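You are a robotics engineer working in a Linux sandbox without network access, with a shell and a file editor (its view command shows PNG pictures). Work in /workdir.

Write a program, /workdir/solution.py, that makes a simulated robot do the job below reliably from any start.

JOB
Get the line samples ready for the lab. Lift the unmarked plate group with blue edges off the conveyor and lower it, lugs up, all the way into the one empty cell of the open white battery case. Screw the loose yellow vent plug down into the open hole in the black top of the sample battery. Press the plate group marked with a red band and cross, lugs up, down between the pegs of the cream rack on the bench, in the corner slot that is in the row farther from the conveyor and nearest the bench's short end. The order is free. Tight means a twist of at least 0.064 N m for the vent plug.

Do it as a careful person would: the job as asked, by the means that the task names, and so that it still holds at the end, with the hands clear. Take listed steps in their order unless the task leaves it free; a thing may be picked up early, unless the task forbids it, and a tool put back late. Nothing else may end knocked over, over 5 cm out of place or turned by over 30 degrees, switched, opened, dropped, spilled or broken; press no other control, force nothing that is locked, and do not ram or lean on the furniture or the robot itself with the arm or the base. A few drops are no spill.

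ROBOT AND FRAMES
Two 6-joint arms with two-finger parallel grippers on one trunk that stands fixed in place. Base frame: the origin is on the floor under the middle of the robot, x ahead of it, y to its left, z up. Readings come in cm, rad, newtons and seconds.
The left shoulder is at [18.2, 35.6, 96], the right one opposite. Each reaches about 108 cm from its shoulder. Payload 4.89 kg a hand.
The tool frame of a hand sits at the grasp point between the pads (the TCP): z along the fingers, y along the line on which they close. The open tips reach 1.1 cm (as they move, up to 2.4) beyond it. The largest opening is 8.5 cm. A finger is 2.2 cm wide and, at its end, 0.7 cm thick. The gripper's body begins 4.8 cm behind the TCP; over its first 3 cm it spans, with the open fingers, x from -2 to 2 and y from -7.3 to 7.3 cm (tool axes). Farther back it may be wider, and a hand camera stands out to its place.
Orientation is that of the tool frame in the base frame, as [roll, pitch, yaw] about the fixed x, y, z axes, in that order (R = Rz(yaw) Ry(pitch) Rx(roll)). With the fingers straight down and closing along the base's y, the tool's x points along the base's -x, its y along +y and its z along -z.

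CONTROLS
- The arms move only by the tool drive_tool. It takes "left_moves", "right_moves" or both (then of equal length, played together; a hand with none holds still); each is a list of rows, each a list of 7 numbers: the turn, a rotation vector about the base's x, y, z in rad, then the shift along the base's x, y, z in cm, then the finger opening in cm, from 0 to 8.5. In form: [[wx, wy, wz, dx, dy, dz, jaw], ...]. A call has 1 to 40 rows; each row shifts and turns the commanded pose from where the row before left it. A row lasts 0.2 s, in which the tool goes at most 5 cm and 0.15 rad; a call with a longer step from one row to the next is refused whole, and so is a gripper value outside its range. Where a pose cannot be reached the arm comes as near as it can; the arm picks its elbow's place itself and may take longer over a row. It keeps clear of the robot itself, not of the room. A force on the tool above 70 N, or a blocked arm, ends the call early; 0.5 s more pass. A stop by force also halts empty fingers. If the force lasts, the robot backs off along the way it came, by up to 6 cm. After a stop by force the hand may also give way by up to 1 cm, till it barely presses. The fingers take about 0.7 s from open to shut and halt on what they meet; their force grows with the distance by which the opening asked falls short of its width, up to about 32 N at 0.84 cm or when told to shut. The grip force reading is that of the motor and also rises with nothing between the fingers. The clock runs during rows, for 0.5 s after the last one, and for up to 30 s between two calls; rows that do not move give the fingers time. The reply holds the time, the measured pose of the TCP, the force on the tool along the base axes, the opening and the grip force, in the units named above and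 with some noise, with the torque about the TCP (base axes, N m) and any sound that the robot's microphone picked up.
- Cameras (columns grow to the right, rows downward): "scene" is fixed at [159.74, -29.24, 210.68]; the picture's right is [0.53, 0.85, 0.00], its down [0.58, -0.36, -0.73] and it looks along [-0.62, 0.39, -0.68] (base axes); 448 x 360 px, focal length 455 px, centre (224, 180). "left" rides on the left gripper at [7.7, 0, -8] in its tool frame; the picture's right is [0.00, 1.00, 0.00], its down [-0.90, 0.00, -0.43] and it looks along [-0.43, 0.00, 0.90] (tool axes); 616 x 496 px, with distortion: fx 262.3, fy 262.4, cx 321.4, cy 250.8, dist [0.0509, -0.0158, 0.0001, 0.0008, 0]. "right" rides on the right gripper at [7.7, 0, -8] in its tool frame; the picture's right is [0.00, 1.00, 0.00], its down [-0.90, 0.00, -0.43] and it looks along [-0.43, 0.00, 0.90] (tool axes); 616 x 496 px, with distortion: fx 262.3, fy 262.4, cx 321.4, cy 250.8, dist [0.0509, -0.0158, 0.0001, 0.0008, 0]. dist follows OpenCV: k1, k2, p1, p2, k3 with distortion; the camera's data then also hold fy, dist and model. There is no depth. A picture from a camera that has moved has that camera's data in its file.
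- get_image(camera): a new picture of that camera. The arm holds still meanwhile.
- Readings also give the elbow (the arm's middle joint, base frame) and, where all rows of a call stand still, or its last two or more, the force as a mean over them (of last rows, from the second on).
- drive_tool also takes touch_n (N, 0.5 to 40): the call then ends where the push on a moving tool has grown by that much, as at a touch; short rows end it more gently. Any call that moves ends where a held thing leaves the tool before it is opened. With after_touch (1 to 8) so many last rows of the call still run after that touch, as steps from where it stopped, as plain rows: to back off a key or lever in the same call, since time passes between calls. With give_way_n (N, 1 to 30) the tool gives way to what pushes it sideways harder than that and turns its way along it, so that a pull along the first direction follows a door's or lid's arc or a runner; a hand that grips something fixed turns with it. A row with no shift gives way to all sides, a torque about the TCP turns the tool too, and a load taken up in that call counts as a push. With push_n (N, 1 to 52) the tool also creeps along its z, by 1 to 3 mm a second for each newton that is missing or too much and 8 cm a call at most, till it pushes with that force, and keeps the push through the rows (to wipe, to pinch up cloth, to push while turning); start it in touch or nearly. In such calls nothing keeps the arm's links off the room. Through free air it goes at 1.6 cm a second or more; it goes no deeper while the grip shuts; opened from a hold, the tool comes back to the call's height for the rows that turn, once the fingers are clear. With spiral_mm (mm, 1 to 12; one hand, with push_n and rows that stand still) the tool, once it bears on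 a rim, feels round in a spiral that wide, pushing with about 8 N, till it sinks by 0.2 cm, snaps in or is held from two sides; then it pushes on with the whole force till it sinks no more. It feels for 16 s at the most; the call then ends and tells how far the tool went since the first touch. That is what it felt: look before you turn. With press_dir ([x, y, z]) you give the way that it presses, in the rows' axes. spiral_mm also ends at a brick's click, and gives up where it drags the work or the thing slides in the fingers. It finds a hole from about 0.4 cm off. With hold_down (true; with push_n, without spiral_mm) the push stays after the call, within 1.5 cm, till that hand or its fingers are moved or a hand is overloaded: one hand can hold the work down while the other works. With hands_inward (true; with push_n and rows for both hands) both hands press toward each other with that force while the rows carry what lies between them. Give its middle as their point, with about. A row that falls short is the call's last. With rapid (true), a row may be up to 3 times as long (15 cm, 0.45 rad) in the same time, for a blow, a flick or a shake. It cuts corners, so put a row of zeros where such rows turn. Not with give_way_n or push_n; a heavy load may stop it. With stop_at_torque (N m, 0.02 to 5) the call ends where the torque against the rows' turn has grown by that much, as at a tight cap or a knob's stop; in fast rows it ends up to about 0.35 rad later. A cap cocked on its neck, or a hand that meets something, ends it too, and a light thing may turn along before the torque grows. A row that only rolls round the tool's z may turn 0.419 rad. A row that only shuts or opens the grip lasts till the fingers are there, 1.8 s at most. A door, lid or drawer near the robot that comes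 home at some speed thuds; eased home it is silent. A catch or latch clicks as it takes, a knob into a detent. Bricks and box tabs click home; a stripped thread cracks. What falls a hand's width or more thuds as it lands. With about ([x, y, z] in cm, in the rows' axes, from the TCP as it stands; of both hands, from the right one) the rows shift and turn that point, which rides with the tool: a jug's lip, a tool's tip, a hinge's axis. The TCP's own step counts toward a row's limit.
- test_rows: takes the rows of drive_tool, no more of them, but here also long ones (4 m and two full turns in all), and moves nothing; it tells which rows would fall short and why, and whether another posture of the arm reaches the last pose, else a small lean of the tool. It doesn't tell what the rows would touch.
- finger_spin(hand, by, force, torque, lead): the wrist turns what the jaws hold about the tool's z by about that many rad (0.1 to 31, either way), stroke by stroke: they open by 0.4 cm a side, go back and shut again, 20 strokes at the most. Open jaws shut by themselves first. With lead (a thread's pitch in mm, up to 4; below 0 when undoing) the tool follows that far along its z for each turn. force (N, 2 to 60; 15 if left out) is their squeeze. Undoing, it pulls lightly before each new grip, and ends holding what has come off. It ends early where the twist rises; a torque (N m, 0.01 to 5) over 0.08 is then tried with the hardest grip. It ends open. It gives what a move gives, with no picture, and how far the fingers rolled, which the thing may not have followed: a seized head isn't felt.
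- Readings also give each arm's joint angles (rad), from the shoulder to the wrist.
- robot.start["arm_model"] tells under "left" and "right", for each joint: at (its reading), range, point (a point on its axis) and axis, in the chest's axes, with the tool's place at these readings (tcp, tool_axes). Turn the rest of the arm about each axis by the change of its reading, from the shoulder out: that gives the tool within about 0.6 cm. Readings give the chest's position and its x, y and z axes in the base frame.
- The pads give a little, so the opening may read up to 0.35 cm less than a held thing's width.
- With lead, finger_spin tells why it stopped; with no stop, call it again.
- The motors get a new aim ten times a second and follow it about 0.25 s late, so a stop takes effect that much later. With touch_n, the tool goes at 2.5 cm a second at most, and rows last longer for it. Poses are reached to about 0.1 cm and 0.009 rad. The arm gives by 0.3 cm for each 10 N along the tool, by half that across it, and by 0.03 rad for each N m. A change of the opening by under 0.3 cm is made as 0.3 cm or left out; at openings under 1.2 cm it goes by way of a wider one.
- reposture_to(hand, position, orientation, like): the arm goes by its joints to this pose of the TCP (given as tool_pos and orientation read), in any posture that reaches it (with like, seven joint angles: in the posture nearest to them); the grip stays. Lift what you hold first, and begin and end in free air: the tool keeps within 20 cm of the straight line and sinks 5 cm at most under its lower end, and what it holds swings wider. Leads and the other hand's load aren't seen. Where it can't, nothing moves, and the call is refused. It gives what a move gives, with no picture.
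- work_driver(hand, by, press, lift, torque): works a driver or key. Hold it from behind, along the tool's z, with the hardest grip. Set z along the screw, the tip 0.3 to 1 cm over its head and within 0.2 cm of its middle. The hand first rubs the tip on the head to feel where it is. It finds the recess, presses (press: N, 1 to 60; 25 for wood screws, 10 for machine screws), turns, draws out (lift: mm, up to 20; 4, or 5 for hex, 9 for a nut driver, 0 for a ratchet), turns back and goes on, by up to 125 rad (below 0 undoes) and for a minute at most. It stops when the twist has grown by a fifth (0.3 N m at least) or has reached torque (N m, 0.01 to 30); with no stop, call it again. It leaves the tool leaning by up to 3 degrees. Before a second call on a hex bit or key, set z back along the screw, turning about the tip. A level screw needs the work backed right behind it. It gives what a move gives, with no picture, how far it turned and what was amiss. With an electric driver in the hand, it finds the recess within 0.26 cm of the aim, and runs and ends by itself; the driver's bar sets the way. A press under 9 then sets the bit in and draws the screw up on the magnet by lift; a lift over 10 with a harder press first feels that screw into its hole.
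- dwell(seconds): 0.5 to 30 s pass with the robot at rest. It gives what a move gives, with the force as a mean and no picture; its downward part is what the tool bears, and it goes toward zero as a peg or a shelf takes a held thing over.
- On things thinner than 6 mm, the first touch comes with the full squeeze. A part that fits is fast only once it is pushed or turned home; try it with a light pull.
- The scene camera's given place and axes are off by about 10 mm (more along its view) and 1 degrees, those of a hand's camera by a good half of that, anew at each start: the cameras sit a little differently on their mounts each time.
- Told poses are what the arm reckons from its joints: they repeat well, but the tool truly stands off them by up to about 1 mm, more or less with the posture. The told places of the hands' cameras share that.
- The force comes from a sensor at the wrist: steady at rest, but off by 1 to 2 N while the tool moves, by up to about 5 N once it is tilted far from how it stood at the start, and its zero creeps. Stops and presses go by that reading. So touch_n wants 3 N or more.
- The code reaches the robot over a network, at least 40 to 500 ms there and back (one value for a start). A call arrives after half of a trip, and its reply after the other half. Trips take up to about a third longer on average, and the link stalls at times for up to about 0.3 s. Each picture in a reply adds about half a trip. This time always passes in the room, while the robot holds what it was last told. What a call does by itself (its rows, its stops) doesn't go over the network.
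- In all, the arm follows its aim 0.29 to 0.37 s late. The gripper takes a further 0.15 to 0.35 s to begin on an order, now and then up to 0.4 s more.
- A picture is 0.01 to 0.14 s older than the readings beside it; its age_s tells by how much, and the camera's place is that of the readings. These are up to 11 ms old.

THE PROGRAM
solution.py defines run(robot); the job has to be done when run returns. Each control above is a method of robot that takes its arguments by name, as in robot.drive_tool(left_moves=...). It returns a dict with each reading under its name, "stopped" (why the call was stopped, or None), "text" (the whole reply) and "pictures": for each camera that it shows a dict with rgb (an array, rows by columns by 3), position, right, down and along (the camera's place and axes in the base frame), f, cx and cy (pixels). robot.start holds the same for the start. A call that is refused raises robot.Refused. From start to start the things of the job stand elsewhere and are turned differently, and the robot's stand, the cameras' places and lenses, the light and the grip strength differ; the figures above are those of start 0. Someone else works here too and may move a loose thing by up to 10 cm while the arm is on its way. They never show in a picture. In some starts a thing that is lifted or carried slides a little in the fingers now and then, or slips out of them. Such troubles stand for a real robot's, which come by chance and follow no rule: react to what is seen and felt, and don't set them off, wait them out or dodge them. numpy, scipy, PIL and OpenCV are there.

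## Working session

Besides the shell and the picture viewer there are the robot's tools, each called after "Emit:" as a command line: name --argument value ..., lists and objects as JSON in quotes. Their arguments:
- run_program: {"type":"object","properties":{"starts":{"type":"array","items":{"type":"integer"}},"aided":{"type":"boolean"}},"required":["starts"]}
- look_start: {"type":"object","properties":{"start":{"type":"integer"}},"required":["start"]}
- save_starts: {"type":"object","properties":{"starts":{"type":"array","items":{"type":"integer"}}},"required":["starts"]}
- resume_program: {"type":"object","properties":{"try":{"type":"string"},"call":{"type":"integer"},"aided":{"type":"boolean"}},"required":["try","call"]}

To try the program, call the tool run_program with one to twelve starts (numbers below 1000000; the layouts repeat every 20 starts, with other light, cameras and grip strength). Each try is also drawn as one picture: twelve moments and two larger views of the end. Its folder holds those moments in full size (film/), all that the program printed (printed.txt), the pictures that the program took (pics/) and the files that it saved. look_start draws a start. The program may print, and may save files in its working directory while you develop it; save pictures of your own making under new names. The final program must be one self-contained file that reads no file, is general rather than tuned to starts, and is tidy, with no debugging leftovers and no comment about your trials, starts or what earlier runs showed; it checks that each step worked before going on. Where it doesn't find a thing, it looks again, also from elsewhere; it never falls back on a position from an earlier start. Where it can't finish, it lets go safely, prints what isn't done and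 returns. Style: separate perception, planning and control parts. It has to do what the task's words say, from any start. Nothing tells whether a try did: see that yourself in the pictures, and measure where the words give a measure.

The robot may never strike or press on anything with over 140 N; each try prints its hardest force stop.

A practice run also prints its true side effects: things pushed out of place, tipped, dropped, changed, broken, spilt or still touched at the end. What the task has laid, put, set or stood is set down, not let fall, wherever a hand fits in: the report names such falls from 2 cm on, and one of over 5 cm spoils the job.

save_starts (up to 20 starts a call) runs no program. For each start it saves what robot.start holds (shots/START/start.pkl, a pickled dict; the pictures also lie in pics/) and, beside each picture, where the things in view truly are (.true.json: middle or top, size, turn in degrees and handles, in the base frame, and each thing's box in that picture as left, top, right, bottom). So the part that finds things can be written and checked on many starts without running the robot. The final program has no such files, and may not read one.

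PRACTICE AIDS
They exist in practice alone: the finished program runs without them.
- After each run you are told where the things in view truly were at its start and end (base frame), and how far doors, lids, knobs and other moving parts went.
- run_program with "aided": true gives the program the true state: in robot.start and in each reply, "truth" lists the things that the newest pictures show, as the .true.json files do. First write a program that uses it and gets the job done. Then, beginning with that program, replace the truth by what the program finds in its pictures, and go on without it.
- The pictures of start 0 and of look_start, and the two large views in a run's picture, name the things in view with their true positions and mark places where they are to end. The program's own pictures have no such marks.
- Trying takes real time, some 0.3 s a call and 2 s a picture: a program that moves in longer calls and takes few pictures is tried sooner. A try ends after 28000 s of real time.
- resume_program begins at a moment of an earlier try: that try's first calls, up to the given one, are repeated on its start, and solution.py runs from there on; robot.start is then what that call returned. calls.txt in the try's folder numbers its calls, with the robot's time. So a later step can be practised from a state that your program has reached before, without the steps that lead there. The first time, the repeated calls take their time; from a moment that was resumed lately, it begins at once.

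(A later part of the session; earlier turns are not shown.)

```bash
cd /workdir; cat dev/s3_plan.py dev/s3b_grips.py
```

```text
# ======================================================================================================
# Planning: reach and clearance
# ======================================================================================================

ARM_BASE = np.array([6.0, -42.0, 96.0])      # of the right arm; the left arm is its mirror image
UPPER_ARM, FOREARM, WRIST_OFFSET, WRIST_LINK, TOOL_LENGTH = 42.5, 39.2, 13.4, 10.0, 24.2
JOINT_LOW = np.array([-2.967, -1.658, 0.035, -1.152, -2.967, -3.054])
JOINT_HIGH = np.array([2.967, 1.955, 2.862, 4.765, 2.967, 3.054])
CAMERA_PLACE = np.array([7.7, 0.0, -8.0])
VIA_HEIGHTS, VIA_DISTANCES = (115, 119, 123, 127, 132), (0, 4, 12, 28)


def tip_reach(gap):
    """How far the finger tips reach beyond the TCP at this opening."""
    return np.sqrt(5.75 ** 2 - (gap / 2 - 0.55) ** 2) - 3.3


def hand_spheres(gap, tips=True):
    """The hand as rows (x, y, z, radius) in the tool frame."""
    e, y = tip_reach(gap), gap / 2
    side = [(x, y + 0.7, e - 3.0, 0.7) for x in (-0.5, 0.5)] + [(x, y + 1.2, e - 4.3, 0.8) for x in (-1.2, 1.2)]
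    side += [(0, y + 2.1, e - 4.7, 1.3), (0, 4.2 + y / 2, -4.8, 1.0), (0, 5.9 + y / 8, -7.2, 1.1), (0, 2.5, -8.5, 2.3)]
    side += [(-4.4, 1.15, z, 1.35) for z in (-9.2, -11.0)] + [(2.2, 1.5, -9.5, 1.6)]
    if tips:
        side += [(x, y + out, e - back, out) for x in (-0.7, 0.7) for out, back in ((0.45, 0.45), (0.6, 1.6))]
    middle = [(0, 0, -7.0, 2.2), (0, 0, -12.5, 4.3), (0, 0, -16.0, 4.2), (0, 0, -20.0, 4.3), (0, 0, -24.2, 4.3),
              (0, 0, -28.0, 4.3), (8.3, 0, -9.5, 2.0), (5.5, 0, -11.3, 1.0)]
    return np.array(side + [(x, -y, z, r) for x, y, z, r in side] + middle)


@dataclass
class Posture:
    slack: np.ndarray       # how much farther the arm could stretch; below zero where it cannot take the pose
    roll: np.ndarray        # the last joint, in rad
    links: np.ndarray       # the arm as spheres, one set for each pose


def posture(hand, points, axes):
    """Solves the arm, elbow up, for many tool poses at once."""
    mirror = np.array([1.0, -1.0 if hand == 'left' else 1.0, 1.0])
    axes = axes * mirror[:, None] * mirror
    wrist = points * mirror - ARM_BASE - TOOL_LENGTH * axes[:, :, 2]
    pan = np.arctan2(wrist[:, 1], wrist[:, 0]) - np.arcsin(
        WRIST_OFFSET / np.maximum(np.hypot(wrist[:, 0], wrist[:, 1]), WRIST_OFFSET))
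    plane = Rotation.from_rotvec(pan[:, None] * UP).as_matrix()
    out, side = plane[:, :, 0], plane[:, :, 1]
    q = plane.transpose(0, 2, 1) @ axes
    swing = np.arctan2(-q[:, 0, 2], -q[:, 2, 2])
    r = (wrist * out).sum(1) - WRIST_LINK * np.cos(swing)
    z = wrist[:, 2] + WRIST_LINK * np.sin(swing)
    span = np.hypot(r, z)
    bend = np.arccos(np.clip((span ** 2 - UPPER_ARM ** 2 - FOREARM ** 2) / (2 * UPPER_ARM * FOREARM), -1, 1))
    lift = np.arctan2(r, z) - np.arctan2(FOREARM * np.sin(bend), UPPER_ARM + FOREARM * np.cos(bend))
    roll = np.arctan2(q[:, 1, 0], q[:, 1, 1])
    joints = np.stack([pan, lift, np.maximum(bend, 0.1), lift + bend - swing, np.arccos(q[:, 1, 2]), roll], 1)
    usable = ((joints > JOINT_LOW + 0.05) & (joints < JOINT_HIGH - 0.05)).all(1) & (np.abs(q[:, 1, 2]) < 0.95)
    elbow = UPPER_ARM * (np.sin(lift)[:, None] * out + np.cos(lift)[:, None] * UP)
    end = r[:, None] * out + z[:, None] * UP
    tubes = [(13.8 * side, elbow + 13.8 * side, 5.2, 10), (elbow + 2 * side, elbow + 15 * side, 5.7, 4),
             (elbow + 0.7 * side, end + 0.7 * side, 4.0, 12), (end - 3 * side, end + 13 * side, 4.2, 6),
             (1.38 * (end + WRIST_OFFSET * side) - 0.38 * wrist, wrist, 4.2, 6)]
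    links = []
    for a, b, radius, count in tubes:
        centres = (a[:, None] + np.linspace(0, 1, count)[:, None] * (b - a)[:, None] + ARM_BASE) * mirror
        links.append(np.concatenate([centres, np.full((len(a), count, 1), radius)], 2))
    return Posture(np.where(usable, UPPER_ARM + FOREARM - span, -99.0), roll, np.concatenate(links, 1))


def stacked(poses):
    angles = [[pose.heading, 180 - pose.tilt] for pose in poses]
    return np.array([pose.point for pose in poses]), Rotation.from_euler('ZY', angles, degrees=True).as_matrix()


def body(hand, poses, spheres):
    """Slack of the arm, and the spheres of arm and hand, at each of the poses."""
    points, axes = stacked(poses)
    arm = posture(hand, points, axes)
    placed = np.repeat(spheres[None], len(poses), 0)
    placed[:, :, :3] = points[:, None] + spheres[:, :3] @ axes.transpose(0, 2, 1)
    return arm, np.concatenate([arm.links, placed], 1)


def gaps(hand, poses, spheres, obstacles):
    """The arm's posture at each of the poses, and its clearance there from each of the obstacles."""
    arm, parts = body(hand, poses, spheres)
    rows = parts.reshape(-1, 4)
    each = [(obstacle.distance(rows[:, :3]) - rows[:, 3]).reshape(len(poses), -1).min(1) for obstacle in obstacles]
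    return arm, np.array(each + [np.full(len(poses), 99.0)])


def room(hand, poses, spheres, obstacles):
    arm, each = gaps(hand, poses, spheres, obstacles)
    return arm, each.min(0)


def assess(hand, poses, spheres, obstacles):
    """The least slack of the arm and the least clearance from the obstacles along a path."""
    arm, clearance = room(hand, poses, spheres, obstacles)
    return arm.slack.min() if np.all(np.abs(np.diff(arm.roll)) < 2.0) else -99.0, clearance.min()


def between(start, goal, step=2.0, angle=6.0):
    """Poses along a straight move, without its start."""
    count = int(max(1, np.ceil(np.linalg.norm(goal.point - start.point) / step),
                    np.ceil(np.hypot(goal.heading - start.heading, goal.tilt - start.tilt) / angle)))
    return [Pose(start.point + t * (goal.point - start.point), start.heading + t * (goal.heading - start.heading),
                 start.tilt + t * (goal.tilt - start.tilt)) for t in np.arange(1, count + 1) / count]


def along(waypoints, step=2.0, angle=6.0):
    return [pose for a, b in zip(waypoints, waypoints[1:]) for pose in between(a, b, step, angle)]


def arm_base(hand):
    return ARM_BASE * [1, -1 if hand == 'left' else 1, 1]


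def unwound(hand, pose):
    """The same pose, with its heading counted so that the wrist need not turn through its stop."""
    out = pose.point - arm_base(hand)
    ahead = bearing(out) + (1 if hand == 'left' else -1) * np.degrees(np.arctan2(WRIST_OFFSET, np.hypot(*out[:2])))
    return replace(pose, heading=ahead + wrap(pose.heading - ahead))


@dataclass
class Spheres:
    """An obstacle made of rows (x, y, z, radius)."""
    rows: np.ndarray

    def distance(self, points):
        return (cdist(points, self.rows[:, :3]) - self.rows[:, 3]).min(1)


def route(hand, start, goal, spheres, obstacles, keep_low=False, margin=2.5):
    """The shortest free way to the goal, through higher and nearer places. A load is kept low, not to fall far."""
    ends = stacked([start, goal])[0]
    at_ends = gaps(hand, [start, goal], spheres, obstacles)[1] - 0.2
    if at_ends[:, 1].min() < -1.2:
        raise Trouble(f'something stands where the {hand} hand has to go')

    def free(poses):
        arm, each = gaps(hand, poses, spheres, obstacles)
        needed = (at_ends[:, None] + 0.2 * (cdist(stacked(poses)[0], ends) - 10).clip(0)).min(2).clip(None, margin)
        return (arm.slack > 0.1) & (each >= needed).all(0), arm.roll

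    @cache
    def passable(a, b):
        good, roll = free(between(nodes[a], nodes[b]))
        return good.all() and np.all(np.abs(np.diff(roll)) < 2.0)

    points = [at_height(end - inward * direction(bearing(end - arm_base(hand))), max(height, end[2]))
              for end, height, inward in itertools.product(ends, VIA_HEIGHTS, VIA_DISTANCES)]
    if keep_low:
        points += [at_height(end + away * direction(heading), height)
                   for end, height, away, heading in itertools.product(ends, ends[:, 2], (9, 18), range(0, 360, 45))]
    vias = [replace(way, point=point) for point in points for way in (start, goal)]
    nodes = [start, goal, *itertools.compress(vias, free(vias)[0])]
    states = np.array([[*node.point, 0.1 * node.heading, 0.1 * node.tilt] for node in nodes])
    toll = 0.5 + keep_low * (states[:, 2] - ends[:, 2].min()) / 8
    costs = cdist(states, states) * (toll[:, None] + toll) + 3.0
    while True:
        before, path = dijkstra(costs, indices=0, return_predecessors=True)[1], [1]
        while path[0] > 0:
            path.insert(0, before[path[0]])
        if path[0] < 0:
            raise Trouble(f'no free way for the {hand} hand')
        blocked = next((leg for leg in zip(path, path[1:]) if not passable(*leg)), None)
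        if blocked is None:
            return [nodes[k] for k in path[1:]]
        costs[blocked] = np.inf


def viewpoint(hand, target, heading, tilt, distance, spheres, obstacles, screens):
    """A pose near the one asked for from which the hand's camera sees the target beyond the fingers."""
    ray = np.array([-sind(13), 0.0, cosd(13)])
    screens = [screen for screen in screens if screen.distance(target) > 0.2]
    options = itertools.product(range(-10, 65, 5), (0, 15, -15, 30, -30, 50, -50, 75, -75), (0, 4, 8, 14, 22))
    for lean, swing, back in sorted(options, key=lambda o: abs(o[0]) + 0.7 * abs(o[1]) + 2 * o[2]):
        pose = Pose(target, heading + swing, tilt + lean)
        sight = target - np.linspace(4, distance + back, 12)[:, None] * (pose.axes @ ray)
        if all(screen.distance(sight).min() > 1.2 for screen in screens):
            pose = unwound(hand, replace(pose, point=sight[-1] - pose.axes @ CAMERA_PLACE))
            slack, clearance = assess(hand, [pose], spheres, obstacles)
            if slack > 2 and clearance > 3.5:
                return pose
    raise Trouble(f'the {hand} hand finds no place to look from')


# ======================================================================================================
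# Planning: grips
# ======================================================================================================

WIDE, NARROW, PLUG_OPEN, LUG_OPEN = 7.0, 4.8, 3.7, 3.0    # finger openings round a group, the plug and a lug
LUG_DEPTH = 1.1
DRAG_WAY = 5.5                               # so far a group can be drawn toward the edge of the belt and still stand
GROUP_SPHERES = np.array([(x, 0, z, 2.6) for x in (-4.3, -1.4, 1.4, 4.3) for z in (1.2, 3.5, 6, 8.5, 11, 13.2)])


@dataclass
class Grip:
    """The tool's pose in a thing's own frame, the width that the fingers close on, and their opening before."""
    local: Pose
    width: float
    opening: float
    merit: float = 0.0

    @property
    def hold(self):
        return Hold.of(np.zeros(3), np.eye(3), self.local.point, self.local.axes)

    @property
    def flipped(self):
        """The same grip with the hand rolled by half a turn."""
        return replace(self, local=Pose(self.local.point, self.local.heading + 180, -self.local.tilt))

    def pose(self, hand, thing):
        return unwound(hand, Pose.of(thing.point(*self.local.point), thing.axes @ self.local.axes, 0.0))

    def suits(self, thing):
        """The fingers close level, so they only get round what leans little across them."""
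        return abs((thing.axes @ self.local.axes)[2, 1]) < 0.13 * (self.opening - self.width)

    def assess(self, hand, thing, rise, obstacles):
        """Slack and clearance on the way down to the thing."""
        if not self.suits(thing):
            return -99.0, -99.0
        poses = [self.pose(hand, thing).shifted(z * UP) for z in range(0, rise + 1, 2)]
        return assess(hand, poses, hand_spheres(self.opening), obstacles)


@dataclass
class Move:
    """A thing is gripped and brought to a target: through the air, or with the hand on `path` and without a lift."""
    thing: Box
    grip: Grip
    target: Box = None
    path: list = None


def face_grip(tilt, ahead, depth, opening=WIDE):
    """A grip on the faces of a group. The TCP is `ahead` of its middle and `depth` below the top of its plates."""
    merit = 2 * depth - 2 * (tilt < 0) - 15 * (opening < WIDE)
    return Grip(Pose(np.array([ahead, 0, GROUP[2] - depth]), 0, tilt), GROUP[1], opening, merit)


def lug_pose(lug_top, heading, tilt, depth, gap=LUG_WIDTH):
    """The pose at which the lowest corners of the finger tips are `depth` below the top of a lug."""
    tips = Pose(lug_top + (1.1 * sind(tilt) - depth) * UP + sind(tilt) * direction(heading), heading, tilt)
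    return tips.drawn_back(tip_reach(gap))


def lug_grip(side, heading, tilt, flipped):
    grip = Grip(lug_pose(np.array([side * LUG_X, 0, WITH_LUGS[2]]), heading, tilt, 1.2), LUG_WIDTH, LUG_OPEN)
    return grip.flipped if flipped else grip


def plug_pose(foot, heading, tilt):
    """The pose at which the finger tips end just above the foot of a vent plug."""
    reach = tip_reach(2 * PLUG_RADIUS)
    height, short = reach * cosd(tilt) + 1.1 * sind(tilt) + 0.2, max(0, reach * sind(tilt) - 0.6)
    return Pose(foot + height * UP - short * direction(heading), heading, tilt)


def plug_grip(tilt, short=0.0):
    return Grip(plug_pose(-short * END, 0, tilt), 2 * PLUG_RADIUS, PLUG_OPEN + 1, -12 * short)


def turning_grip(tilt, height):
    """A grip across a plug that has fallen over. The finger tips end just beyond its axis, `height` above its foot."""
    return Grip(Pose(height * UP, 0, tilt).drawn_back(tip_reach(2 * PLUG_RADIUS) - 0.5), 2 * PLUG_RADIUS, PLUG_OPEN + 1)


# These grips keep the palm and the knuckles off the lugs. Those for the belt leave the far lug free for the other hand.
BENCH_GRIPS = [face_grip(side * tilt, side * ahead, depth, opening) for opening in (WIDE, NARROW) for side in (1, -1)
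               for tilt, ahead, depth in ((20, 0.3, 2.3), (15, 0.0, 2.3), (8, 0.0, 2.3), (20, -0.3, 1.3),
                                          (15, -0.2, 1.3), (35, -0.3, 0.5), (10, 0.0, 0.5))]
BELT_GRIPS = [face_grip(50 + k, -1.1 - 0.05 * k, 0.6 - 0.03 * k) for k in range(6)]
FALLEN_GROUP_GRIPS = BENCH_GRIPS + [BELT_GRIPS[0], BELT_GRIPS[0].flipped]
FALLEN_PLUG_GRIPS = [plug_grip(0), turning_grip(135, 0.25)] + [turning_grip(tilt, 0.8) for tilt in (60, 75, 90, 180)]
FALLEN_PLUG_GRIPS += [grip.flipped for grip in FALLEN_PLUG_GRIPS]
FETCHING_GRIPS = [plug_grip(tilt, short) for tilt in (0, 20, 35, 50) for short in (0.0, 0.5, 1.0)]
FETCHING_GRIPS += [grip.flipped for grip in FETCHING_GRIPS]


def both_ways(box):
    return [box, box.facing(box.heading + 180)]


def best_of(options):
    """From pairs of a merit and a plan, the best plan or None."""
    return max(options, key=lambda option: option[0], default=(0, None))[1]


def plan_transfer(hand, grips, things, targets, obstacles):
    """A move whose grip can both lift the thing, given in its equal attitudes, and lower it to one of the targets."""
    def usable(grip, boxes, rise):
        rated = [(box, *grip.assess(hand, box, rise, obstacles)) for box in boxes]
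        return [(box, slack, clearance) for box, slack, clearance in rated if slack > 0.5 and clearance > 0.3]

    options = []
    for grip in grips:
        sources = usable(grip, things, 8)
        ends = usable(grip, targets, 10) if sources else []
        for (thing, *at_source), (target, *at_target) in itertools.product(sources, ends):
            slack, clearance = np.minimum(at_source, at_target)
            swing = abs(grip.pose(hand, thing).heading - grip.pose(hand, target).heading)
            merit = grip.merit + 10 * min(clearance, 1.2) + 2 * min(slack, 3) - 0.02 * swing
            options.append((merit, Move(thing, grip, target)))
    return best_of(options)


def plan_belt_grip(hand, group, conveyor, obstacles):
    """A grip for the group, or None. The closing fingers may turn it back in line with the prongs."""
    skew = np.clip(wrap(conveyor.heading - group.heading, 180), -10, 10)
    for way, share, grip in itertools.product(both_ways(group), (0, 0.5, 1), BELT_GRIPS):
        source = way.facing(way.heading + share * skew)
        slack, clearance = grip.assess(hand, source, 0, obstacles)
        if slack > 0.4 and clearance > 0.8:
            return Move(source, grip)
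    return None


def plan_drag(hand, group, conveyor, obstacles):
    """For a group beyond reach: a grip at its near end that draws it nearer along the prongs, or None."""
    outward = direction(conveyor.heading)
    way, options = DRAG_WAY + (group.foot - conveyor.foot) @ outward, []
    for tilt, short, skew in itertools.product(range(40, 59, 2), (5.5, 5.9, 6.3), (0, -4, 4)):
        local = Pose(np.array([-short, 0, GROUP[2] - 0.9]), conveyor.heading + skew - group.heading, tilt)
        grip = Grip(local, GROUP[1], WIDE)
        first = grip.pose(hand, group)
        path = [Pose(first.point + 0.8 * UP * (0 < d < way) - d * outward, first.heading, first.tilt - 2 * d)
                for d in np.linspace(0, way, 9)]
        slack, clearance = assess(hand, path, hand_spheres(WIDE), obstacles)
        if way > 1 and slack > 0 and clearance > 0.3 and grip.suits(group):
            merit = min(slack, 0.6) + min(slack, clearance - 0.5, 0.6) - 0.3 * short - 0.04 * abs(skew)
            options.append((merit, Move(group, grip, group.shifted(-way * outward), path[1:])))
    return best_of(options)


def stood_up(group, share):
    """The group turned about the lower edge of its foot, by a share of the way to upright."""
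    roll = np.arctan2(group.axes[2, 1], group.axes[2, 2])
    edge = -np.sign(roll) * GROUP[1] / 2 * SIDE
    axes = group.axes @ Rotation.from_rotvec(-share * roll * END).as_matrix()
    return Box.of(group.point(*edge) - axes @ edge, axes, group.size)


def plan_by_lug(hand, boxes, sides, tilts, obstacles):
    """A move that leads a group through the boxes by one lug, or None. The lug may turn between the fingers."""
    least = min(boxes[0].clearance(obstacles), 0.3) - 0.2
    if min(box.clearance(obstacles) for box in boxes) < least:
        return None
    options = []
    for side, heading, tilt, flipped, lag in itertools.product(sides, (90, -90), tilts, (False, True), (0, 0.5, 1)):
        grips = [lug_grip(side, heading, tilt * (1 - lag * share), flipped) for share in np.linspace(0, 1, len(boxes))]
        path = [grip.pose(hand, box) for grip, box in zip(grips, boxes)]
        poses = [path[0].shifted(4 * UP), *path, path[-1].shifted(4 * UP)]
        slack, clearance = assess(hand, poses, hand_spheres(LUG_OPEN), obstacles)
        if slack > 0.5 and clearance > 0.3 and grips[0].suits(boxes[0]):
            merit = 10 * min(clearance, 0.8) + min(slack, 3) - 4 * lag - 0.05 * tilt
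            options.append((merit, Move(boxes[0], grips[0], boxes[-1], path[1:])))
    return best_of(options)


def plan_stand_up(hand, group, obstacles):
    """For a group that lies on a face. If there is no room beyond its foot, it is drawn along as it rises."""
    lugward = direction(bearing(group.axes[:, 2]))
    for way in (0, 3, 6):
        boxes = [stood_up(group, share).shifted(way * min(1, 2 * share) * lugward) for share in np.linspace(0, 1, 10)]
        if move := plan_by_lug(hand, boxes, (1, -1), (45, 60, 75), obstacles):
            return move
    return None


def plan_pull(hand, group, open_place, obstacles):
    """For a group that stands too near a wall for the fingers: draws it along its length toward an open place."""
    ahead = (open_place - group.foot) @ group.axes[:, 0]
    side = np.sign(ahead)
    for way in np.arange(3, abs(ahead) + 3, 3):
        boxes = [group.shifted(side * d * direction(group.heading) + 0.3 * UP * (0 < d < way))
                 for d in np.arange(0, way + 1, 1.5)]
        if plan_transfer(hand, BENCH_GRIPS, both_ways(boxes[-1]), both_ways(boxes[-1]), obstacles):
            return plan_by_lug(hand, boxes, [side], (0, 15, 30), obstacles)
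    return None


def plan_push_along(hand, group, line, way, obstacles):
    """A move in which the shut fingers come down behind a lying group and push it along the line, or None."""
    plates = replace(group, size=GROUP)
    behind = plates.middle - (np.abs(line @ plates.axes) @ GROUP / 2) * line
    edge = Box(at_height(behind, BENCH_Z + 2.5), bearing(line), GROUP)
    for tilt, heading, gap in itertools.product((0, 15, 30, 45), range(0, 360, 90), (3.0, 2.5, 2.0)):
        grip = Grip(Pose(-gap * END, heading, tilt).drawn_back(tip_reach(0)), 0, 0)
        first = grip.pose(hand, edge)
        path = between(first, first.shifted((way + gap - 1) * line))
        if min(*assess(hand, between(first.shifted(7 * UP), first), hand_spheres(0), obstacles + [plates]),
               *assess(hand, path + [path[-1].shifted(5 * UP)], hand_spheres(0), obstacles)) > 0.3:
            return Move(edge, grip, group.shifted(way * line), path)
    return None


def plan_push(hand, group, obstacles, good):
    """For a group that lies in a corner: the shortest push that brings it to a `good` place, or None."""
    least = min(group.clearance(obstacles), 0.3) - 0.2
    lines = [side * direction(bearing(axis)) for axis in group.axes.T[::2] if abs(axis[2]) < 0.2 for side in (1, -1)]
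    for way, line in itertools.product((4, 8, 12, 16), lines):
        if min(group.shifted(d * line).clearance(obstacles) for d in range(0, way + 1, 2)) > least:
            move = plan_push_along(hand, group, line, way, obstacles)
            if move and good(move.target):
                return move
    return None


def plan_plug_shift(hand, plug, places, obstacles):
    """A plug on its top is laid on its side, and one on its side is put down so nearly upright that it tips onto its
    foot. Where there is no room for that, it is gripped anyhow and only taken to a more open place."""
    def transfer(grips, source, lean):
        middle = (PLUG_RADIUS * sind(lean) + PLUG_HEIGHT / 2 * cosd(lean)) * UP
        attitudes = [source.facing(source.heading + swing) for swing in range(0, 360, 15)]
        targets = [Box.around(box.foot + middle, pitched(heading, lean), box.size)
                   for box in places for heading in range(0, 360, 30)]
        return plan_transfer(hand, grips, attitudes, targets, obstacles)

    return (plug.tilt > 45 and transfer(FALLEN_PLUG_GRIPS, plug, 90 if plug.tilt > 135 else 42)
            or transfer(FETCHING_GRIPS, Box(at_height(plug.middle, plug.bottom), 0, plug.size), 0))


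def plan_lift(hand, grip, height):
    """The steepest way up; an arm at full stretch has to come nearer as it rises."""
    path, way = [], 0.0
    for rise in np.linspace(0, height, int(height / 2) + 2)[1:]:
        poses = [grip.shifted(rise * UP - (way + more) * direction(grip.heading)) for more in np.arange(0, 12, 0.25)]
        steps = np.argmax(room(hand, poses, hand_spheres(WIDE), [])[0].slack > min(0.2 + 0.1 * rise, 1.0))
        path.append(poses[steps])
        way += 0.25 * steps
    return path


def plan_lug_grip(hand, group, seat_z, hover, obstacles):
    """Heading and tilt for the second hand, which takes the group by the lug that is farther from the first."""
    lug = group.point(LUG_X, 0, WITH_LUGS[2])
    for tilt, side in itertools.product(range(0, 45, 5), (90, -90)):
        grip = unwound(hand, lug_pose(lug, group.heading + side, tilt, 1.0))
        poses = [grip.shifted(3 * UP).drawn_back(3), grip.shifted(hover * UP), grip]
        seated = grip.shifted((seat_z - group.foot[2]) * UP)
        slack, clearance = assess(hand, poses, hand_spheres(LUG_OPEN), obstacles)
        if min(slack, assess(hand, [seated], hand_spheres(LUG_OPEN), [])[0]) > 1.0 and clearance > 0.3:
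            return grip.heading, tilt
    raise Trouble('the second hand cannot reach the lug')


def battery_parts(battery, open_vent=None):
    """The battery as obstacles: its case, its lid, its plugs and its terminals."""
    lid = Box(battery.point(0, 0, CASE[2] - 0.4), battery.heading, at_height(BATTERY, 1.5))
    parts = [Box(battery.foot, battery.heading, CASE), lid]
    parts += [Box(battery.point(x, VENT_Y, BATTERY[2]), 0, LOOSE_PLUG.size, PLUG_RADIUS)
              for x in CELL_X if x != open_vent]
    return parts + [Box(battery.point(x, -4.3, BATTERY[2]), 0, (2.4, 2.4, 2.3), 1.2) for x in (-11.5, 11.5)]


@dataclass
class PlugPlan:
    pick: Move
    first: float            # each stroke turns the hand from this heading ...
    last: float             # ... clockwise to this one

    @property
    def tilt(self):
        return self.pick.grip.local.tilt


def plan_plug(hand, plug, hole, obstacles):
    """The least tilt that lets the hand both pick the upright plug up and turn it in its hole, or None."""
    options = []
    for tilt in range(0, 50, 5) if plug.tilt < 15 else []:
        headings = bearing(hole - arm_base(hand)) + np.arange(-75, 76, 5)
        arm, clearance = room(hand, [plug_pose(hole + z * UP, h, tilt) for z in (0, 2.5) for h in headings],
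                              hand_spheres(PLUG_OPEN), obstacles)
        free = ((arm.slack > 0.5) & (clearance > 0.1)).reshape(2, -1).all(0)
        spells = itertools.groupby(zip(headings, free), lambda pair: pair[1])
        stroke = max(([h for h, _ in spell] for ok, spell in spells if ok), key=len, default=[0])
        headings = bearing(plug.foot - arm_base(hand)) + np.arange(-150, 151, 10)
        rises = np.arange(1, max(hole[2] - plug.foot[2], 0) + 6, 3)
        arm, clearance = room(hand, [plug_pose(plug.foot + z * UP, h, tilt) for z in rises for h in headings],
                              hand_spheres(PLUG_OPEN + 1), obstacles)
        clearance = np.where(arm.slack > 0.5, clearance, -9).reshape(-1, len(headings)).min(0)
        best = (np.minimum(clearance, 3) - 0.005 * np.abs(headings - stroke[-1])).argmax()
        middle, half = np.mean(stroke), min(35, np.ptp(stroke) / 2)
        if half >= 10 and clearance[best] > 0.4:
            merit = min(half, 25) + 10 * min(clearance[best], 1.2) - 0.3 * tilt
            pick = Move(plug.facing(headings[best]), plug_grip(tilt))
            options.append((merit, PlugPlan(pick, middle + half, middle - half)))
    return best_of(options)


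def furniture(rack, conveyor):
    """The bench, the conveyor with its prongs and machine, and the post between the two."""
    boxes = [Box(np.array([110.0, 0.0, 0.0]), 0, (160, 240, BENCH_Z - 0.5))]
    if conveyor:
        boxes += [Box(conveyor.point(0, 0, -10), conveyor.heading, (28, 300, 11.5)),
                  Box(conveyor.point(3, 54), conveyor.heading, (24, 60, 35)),
                  Box(conveyor.point(-25, 40, -10), conveyor.heading, (20, 40, 19))]
    if conveyor and rack:
        boxes.append(Box(rack.foot + turn(conveyor.heading) @ [25, 5, 0], conveyor.heading, (8, 8, 120)))
    return boxes
```

```bash
cd /workdir; cat dev/s4_ctrl.py dev/s5a_place.py dev/dbg.py dev/sh.py dev/lg.sh
```

```text
# ======================================================================================================
# Control
# ======================================================================================================

class Arm:
    """One arm. The robot takes steps, not places, so each move starts from the measured pose."""

    def __init__(self, robot, hand, readings):
        self.robot, self.hand, self.readings = robot, hand, readings
        self.jaw = 8.5

    def reading(self, name):
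        return np.array(self.readings[f'{self.hand}_{name}'], float)

    @property
    def frame(self):
        return self.reading('tool_pos'), Rotation.from_euler('xyz', self.reading('orientation')).as_matrix()

    @property
    def pose(self):
        return unwound(self.hand, Pose.of(*self.frame, 0.0))

    @property
    def gap(self):
        return float(self.reading('finger_gap'))

    @property
    def load(self):
        return np.array([self.reading('contact_force'), self.reading('ft_torque')])

    def holds(self, width):
        return self.jaw < width - 0.3 and -0.45 < self.gap - width < 0.3

    def call(self, control, **arguments):
        try:
            self.readings.update(getattr(self.robot, control)(**arguments))
        except self.robot.Refused as refusal:
            raise Trouble(f'the robot refused a move: {refusal}') from refusal

    def drive(self, turns, shifts, **options):
        """Plays rows; returns whether an asked-for touch ended them."""
        rows = np.c_[turns, shifts, np.full(len(shifts), self.jaw)]
        for first in range(0, len(rows), 40):
            self.call('drive_tool', **{f'{self.hand}_moves': rows[first:first + 40].tolist()}, **options)
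            stopped = self.readings['stopped']
            if stopped and 'touch_n' in options and 'as was asked' in stopped:
                return True
            if stopped:
                raise Trouble(f'the {self.hand} hand {stopped}')
        return False

    def follow(self, points, axes, **options):
        turns = Rotation.from_matrix(axes[1:] @ axes[:-1].transpose(0, 2, 1)).as_rotvec()
        return self.drive(turns, np.diff(points, axis=0), **options)

    def move(self, waypoints, step=4.5, **options):
        points, axes = stacked([self.pose, *along([self.pose, *waypoints], step, min(7.0, 2 * step + 1))])
        axes[0] = self.frame[1]
        return self.follow(points, axes, **options)

    def reach(self, waypoints, step=4.5, tolerance=0.1):
        """Moves through free air and makes sure of the end."""
        def miss():
            return np.linalg.norm(self.pose.point - waypoints[-1].point)

        self.move(waypoints, step)
        if tolerance < miss() < 1.5:
            self.move(waypoints[-1:], step)
        if miss() > max(tolerance, 0.4):
            raise Trouble(f'the {self.hand} hand fell {miss():.1f} cm short of its aim')

    def shift(self, vector, step=1.0, **options):
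        count = int(np.linalg.norm(vector) / step) + 1
        return self.drive(np.zeros((count, 3)), np.tile(vector / count, (count, 1)), **options)

    def meets(self, vector, force, step=0.3):
        """Feels its way along the vector; returns whether something stops it, twice at the same place."""
        end, line, left = self.frame[0] + vector, vector / np.linalg.norm(vector), np.inf
        while self.shift(vector, step, touch_n=force):
            before, left = left, (end - self.frame[0]) @ line
            if before - left < 0.15 or left < 0.05:
                return True
            vector = left * line
        return False

    def grip(self, jaw):
        self.jaw = jaw
        self.drive(np.zeros((4, 3)), np.zeros((4, 3)))


# ======================================================================================================
# The workplace: what has been seen, and how the hands get about in it
# ======================================================================================================

PARKED = {'left': Pose(np.array([38.0, 55.0, 130.0]), 0, 0), 'right': Pose(np.array([38.0, -40.0, 130.0]), 0, 0)}
SURVEY = {  # x, y, z, heading, tilt: views of the hand's side of the room that overlap and differ in direction
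    'right': [(50, -20, 136, 0, 0), (48, -8, 130, 75, -15), (66, -6, 126, 45, 0),
              (80, -30, 128, 0, 15), (70, -36, 130, -60, 10), (52, -16, 127, -115, -10)],
    'left': [(52, 26, 134, 0, 0), (50, 14, 128, -115, -15), (64, 20, 126, -55, -10),
             (66, 24, 126, 70, -5), (76, 32, 125, 35, 25), (80, 46, 124, 0, 25)]}
IN_SIGHT = {'right': [SAMPLE_BATTERY, OPEN_CASE, RED_GROUP, PEG_RACK, LOOSE_PLUG], 'left': [OPEN_CASE, BLUE_GROUP]}
CARRIED = (RED_GROUP, BLUE_GROUP, LOOSE_PLUG)
CLOSE_LOOKS = {  # the height looked at, the distance, the tilt, and the headings from the arm's own direction
    RED_GROUP: (10, 23, 10, (65, 0)), BLUE_GROUP: (9, 23, 35, (8, 33)), OPEN_CASE: (16, 24, 0, (-20, 45)),
    PEG_RACK: (1.2, 27, 0, (-30, 40)), LOOSE_PLUG: (1, 24, 5, (-30, 30)), SAMPLE_BATTERY: (18, 23, 0, (-40, 40))}


def other(hand):
    return 'left' if hand == 'right' else 'right'


class Workplace:
    def __init__(self, robot):
        readings = dict(robot.start)
        self.robot = robot
        self.arms = {hand: Arm(robot, hand, readings) for hand in PARKED}
        self.cameras = {hand: Camera() for hand in PARKED}
        self.shapes = {hand: hand_spheres(8.5) for hand in PARKED}
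        self.surveys = {hand: 0 for hand in PARKED}
        self.places, self.first_places = {}, {}

    @property
    def conveyor(self):
        """The conveyor is known by the place and the heading of the group that stood on it."""
        return self.first_places.get(BLUE_GROUP)

    def open_places(self, kind):
        """The places between the things on the bench that have the most room round them."""
        feet = [box.foot for box in self.first_places.values() if box.foot[2] == BENCH_Z]
        between_feet = [a + share * (b - a) for a, b in itertools.combinations(feet, 2) for share in (0.25, 0.5, 0.75)]
        points = feet + between_feet
        return sorted(points, key=lambda point: -min(solid.distance(point) for solid in self.solids(kind)))[:3]

    def screens(self, *without):
        return [box for kind, box in self.places.items() if kind not in (PEG_RACK, LOOSE_PLUG, *without)]

    def solids(self, *without):
        return [part for kind, box in self.places.items() if kind not in without
                for part in (battery_parts(box) if kind is SAMPLE_BATTERY else [box])]

    def obstacles(self, hand, *without):
        second = body(other(hand), [self.arms[other(hand)].pose], self.shapes[other(hand)])[1][0]
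        return furniture(self.places.get(PEG_RACK), self.conveyor) + self.solids(*without) + [Spheres(second)]

    def go(self, hand, goal, step=4.5, tolerance=1.0, load=None):
        arm = self.arms[hand]
        way = route(hand, arm.pose, unwound(hand, goal), self.shapes[hand], self.obstacles(hand, load), bool(load))
        for via in way[:-1]:
            arm.reach([via], step, 1.5)
        arm.reach(way[-1:], step, tolerance)

    def open(self, hand, jaw):
        """Sets the opening of an empty hand for its next move."""
        self.arms[hand].jaw = jaw
        self.shapes[hand] = hand_spheres(jaw)

    def park(self, hand):
        if np.linalg.norm(self.arms[hand].pose.point - PARKED[hand].point) > 2:
            self.go(hand, PARKED[hand])

    def picture(self, hand):
        view = View(self.robot.get_image(camera=hand)['pictures'][hand], self.arms[hand].gap)
        view.mount(self.cameras[hand].error)
        return view

    def survey(self, hand, kinds):
        """Looks over the hand's side of the room, each time from other places; returns the pictures."""
        self.park(other(hand))
        self.open(hand, 8.5)
        again, views = self.surveys[hand], []
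        self.surveys[hand] += 1
        for *point, heading, tilt in SURVEY[hand]:
            shift = min(again, 1) * (2 * UP + 5 * direction(180 + 35 * (again % 5 - 2)))
            with suppress(Trouble):
                self.go(hand, Pose(np.array(point) + shift, heading + 5 * ((again + 2) % 5 - 2), tilt))
                views.append(self.picture(hand))
        if not again:
            self.cameras[hand].calibrate(views)
        for kind in kinds:
            self.note(kind, kind.find(views, self.screens(kind)))
        return views

    def note(self, kind, box):
        """Keeps the place of a thing; without a place, forgets it."""
        if box is None:
            self.places.pop(kind, None)
            return
        if kind is not SAMPLE_BATTERY:
            box = min(both_ways(box), key=lambda way: abs(wrap(way.heading - bearing(box.foot))))
        self.places[kind] = box
        self.first_places.setdefault(kind, box)

    def look(self, hand, target, distance, tilt, headings, screens):
        views = []
        for heading in headings:
            self.go(hand, viewpoint(hand, target, bearing(target - arm_base(hand)) + heading, tilt, distance,
                                    self.shapes[hand], self.obstacles(hand), screens))
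            views.append(self.picture(hand))
        return views

    def locate(self, hand, kind, spot=lambda box: box.foot):
        """The exact place of a thing and close pictures of it. What has gone from its place is searched for anew."""
        height, distance, tilt, headings = CLOSE_LOOKS[kind]
        self.park(other(hand))
        for attempt in range(4):
            screens = self.screens(kind)
            if kind not in self.places:
                views = self.survey(hand, [kind])
                if kind not in self.places and kind in CARRIED:
                    self.note_fallen(kind, views)
            if box := self.places.get(kind):
                views = self.look(hand, spot(box) + height * box.axes[:, 2], distance, tilt,
                                  np.add(headings, 6 * attempt * (-1) ** attempt), screens)
                box = kind.refit(views, box, screens)
                self.note(kind, box or kind.find(views, screens))
                if box:
                    return self.places[kind], views
        raise DeadEnd(f'the {kind.name} was not found')

    def trace(self, hand, kind, foot):
        """Looks for a thing that has fallen from `foot`. Until it is found, the hands keep out of where it may be."""
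        self.park(other(hand))
        self.places[kind] = Box(at_height(foot, BENCH_Z), 0, (32, 32, foot[2] + kind.size[2] - BENCH_Z), 16)
        views, middle = [], at_height(foot, (foot[2] + BENCH_Z + kind.size[2]) / 2)
        for heading in (0, 50, -50, 100, -100):
            with suppress(Trouble):
                views += self.look(hand, middle, 27, 5, [heading], [])
        self.note_fallen(kind, views, foot[:2] - 26, foot[:2] + 26)

    def note_fallen(self, kind, views, low=(25, -70), high=(125, 80)):
        space = Space(views, self.solids(kind, PEG_RACK, LOOSE_PLUG), low, high)
        self.note(kind, find_fallen(kind, space) if views else None)

    def confirm(self, kind, views, screens=()):
        """Makes sure by a last look, as far as it shows, that a thing still stands where it was found."""
        box = self.places[kind]
        fit = kind.fit(views, box, [*self.screens(kind), *screens], 0.55)
        if fit.samples < kind.least_samples:
            return box
        if fit.score < 0.8 * kind.least_score or np.linalg.norm(fit.point - box.foot) > 0.8:
            raise Trouble(f'the {kind.name} does not show where it stood')
        return fit.box(kind.size)




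import pickle,builtins,time,sys,traceback
np.set_printoptions(precision=2,suppress=True,linewidth=200)
_log=open("log.txt","w"); _shots=[]; _truth={}; _st={}
def log(*a,**k): builtins.print(*a,**k,file=_log,flush=True)
def print(*a): builtins.print(*a); log('PRINT',*a)
def _who(): return '/'.join([f.name for f in traceback.extract_stack() if f.name not in('_who','_run_code','_run_module_as_main','follow','complete','call','_call','drive','<module>','run','_run','do','_pic','_fit','<lambda>','<listcomp>')][-3:])
_c=Arm.call
def _call(a,control,**arguments):
    _c(a,control,**arguments)
    t=a.readings; h=a.hand; P=a.pose; _st['n']=_st.get('n',0)+1
    o={k:v for k,v in arguments.items() if not k.endswith('moves') and k not in('hand','seconds')}
    s=t['stopped'] or ''; s='TOUCH' if 'as was asked' in s else s[:90]
    log('#%d %.0f'%(_st['n'],t['clock']),h[0],_who(),P.point,'%.0f/%.1f'%(P.heading,P.tilt),'F',np.round(t[h+'_contact_force'],1),'T',np.array(t[h+'_ft_torque']),'g',t[h+'_finger_gap'],t[h+'_gripper_force'],o or '',s,*[l for l in t['text'].split('\n') if not l.startswith(('left','right','clock','chest','stopped'))])
Arm.call=_call
def _pic(self,hand):
    r=self.robot.get_image(camera=hand); _st['n']=_st.get('n',0)+1; v=View(r['pictures'][hand],self.arms[hand].gap); v.mount(self.cameras[hand].error)
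    p=dict(r['pictures'][hand]); p['rgb']=cv2.imencode('.png',np.asarray(p['rgb']))[1]
    for t in r.get('truth',[]): _truth[t['name']]=t
    _st['truth']=r.get('truth',[]); v.index=len(_shots)
    _shots.append(dict(name=_who(),hand=hand,pic=p,truth=r.get('truth',[]),gap=self.arms[hand].gap,frames={h:a.frame for h,a in self.arms.items()},error=self.cameras[hand].error))
    return v
Workplace.picture=_pic
_f=fit_edges; _fits=[]
def fit_edges(views,model,point,axes,spans,screens=(),**k):
    f=_f(views,model,point,axes,spans,screens,**k); w=_who()
    _fits.append(dict(who=w,views=[v.index for v in views],point=point,axes=axes,spans=spans,fit=(f.point,f.axes,f.score)))
    if 'find' not in w or f.score>.3:
        near=[t for t in list(_st['truth'])+list(_truth.values()) if 'foot_top_z' in t and 'white' not in t['name']]
        c=lambda t:f.point+f.axes[:,2]*t['size'][2]/2
        t=min(near,key=lambda t:np.linalg.norm(t['centre']-c(t))+(t not in _st['truth'])*.5,default=None)
        e='' if t is None or np.linalg.norm(t['centre']-c(t))>3 else 'ERR %s %s %.1f tilt %s'%(t['name'][:9],(c(t)-t['centre'])@f.axes,wrap(bearing(f.axes[:,0])-t['yaw'],90),t['tilt'])
        log('  fit',w.replace('/fit_edges',''),[v.index for v in views],f.point,'%.1f pitch %.1f'%(bearing(f.axes[:,0]),np.degrees(-f.axes[2,0])),'moved',(f.point-point)@f.axes,'%.2f/%.2f/%d'%(f.score,f.weakest,f.samples),e)
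    return f
_r=run
def run(robot):
    try: _r(robot)
    except Exception: log(traceback.format_exc()); raise
    finally: pickle.dump((_shots,_fits),open('shots.pkl','wb'))
_ct=cell_texture
def cell_texture(*a):
    t=_ct(*a); log('   tex %.3f'%t,end=''); return t
exec(open('dev/t15.py').read().split("if __name__")[0])
import sys
def shots(run):
    S,F=pickle.load(open((glob.glob(f'runs/{run}/shots.pkl')+glob.glob(f'runs/{run}*/shots.pkl'))[0],'rb')); V_=[]
    for s in S:
        p=dict(s['pic']); p['rgb']=cv2.imdecode(p['rgb'],1); v=View(p,s['gap']); v.mount(s['error']); v.shot=s; V_.append(v)
    for h in('left','right'):
        for v in [v for v in V_ if v.shot['hand']==h][:6]: v.mount(next((w.shot['error'] for w in V_ if w.shot['hand']==h and w.shot['error'].any()),np.zeros(6)))
    return V_,F
if __name__=='__main__':
    V_,F=shots(sys.argv[1]); ids=list(map(int,sys.argv[2:])); k=1 if len(ids)<5 else .75
    ims=[cv2.putText(cv2.resize(V_[i].rgb[:,:,::-1],None,fx=k,fy=k,interpolation=cv2.INTER_AREA),str(i),(5,20),0,.6,(0,255,0),2) for i in ids]
    mont(ims,min(len(ids),2 if len(ids)==4 else 3 if len(ids)<7 else 4))
#!/bin/bash
# usage: lg.sh RUN [extra grep -v pattern]
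grep -v "survey/\|look/go\|go/reach\|find/fit\|genexpr>/fit \|find_fallen${2:+\\|$2}" /workdir/runs/$1/log.txt | sed 's/  */ /g; s/\[ /[/g; s/ \]/]/g' | cut -c1-${W:-190}
```

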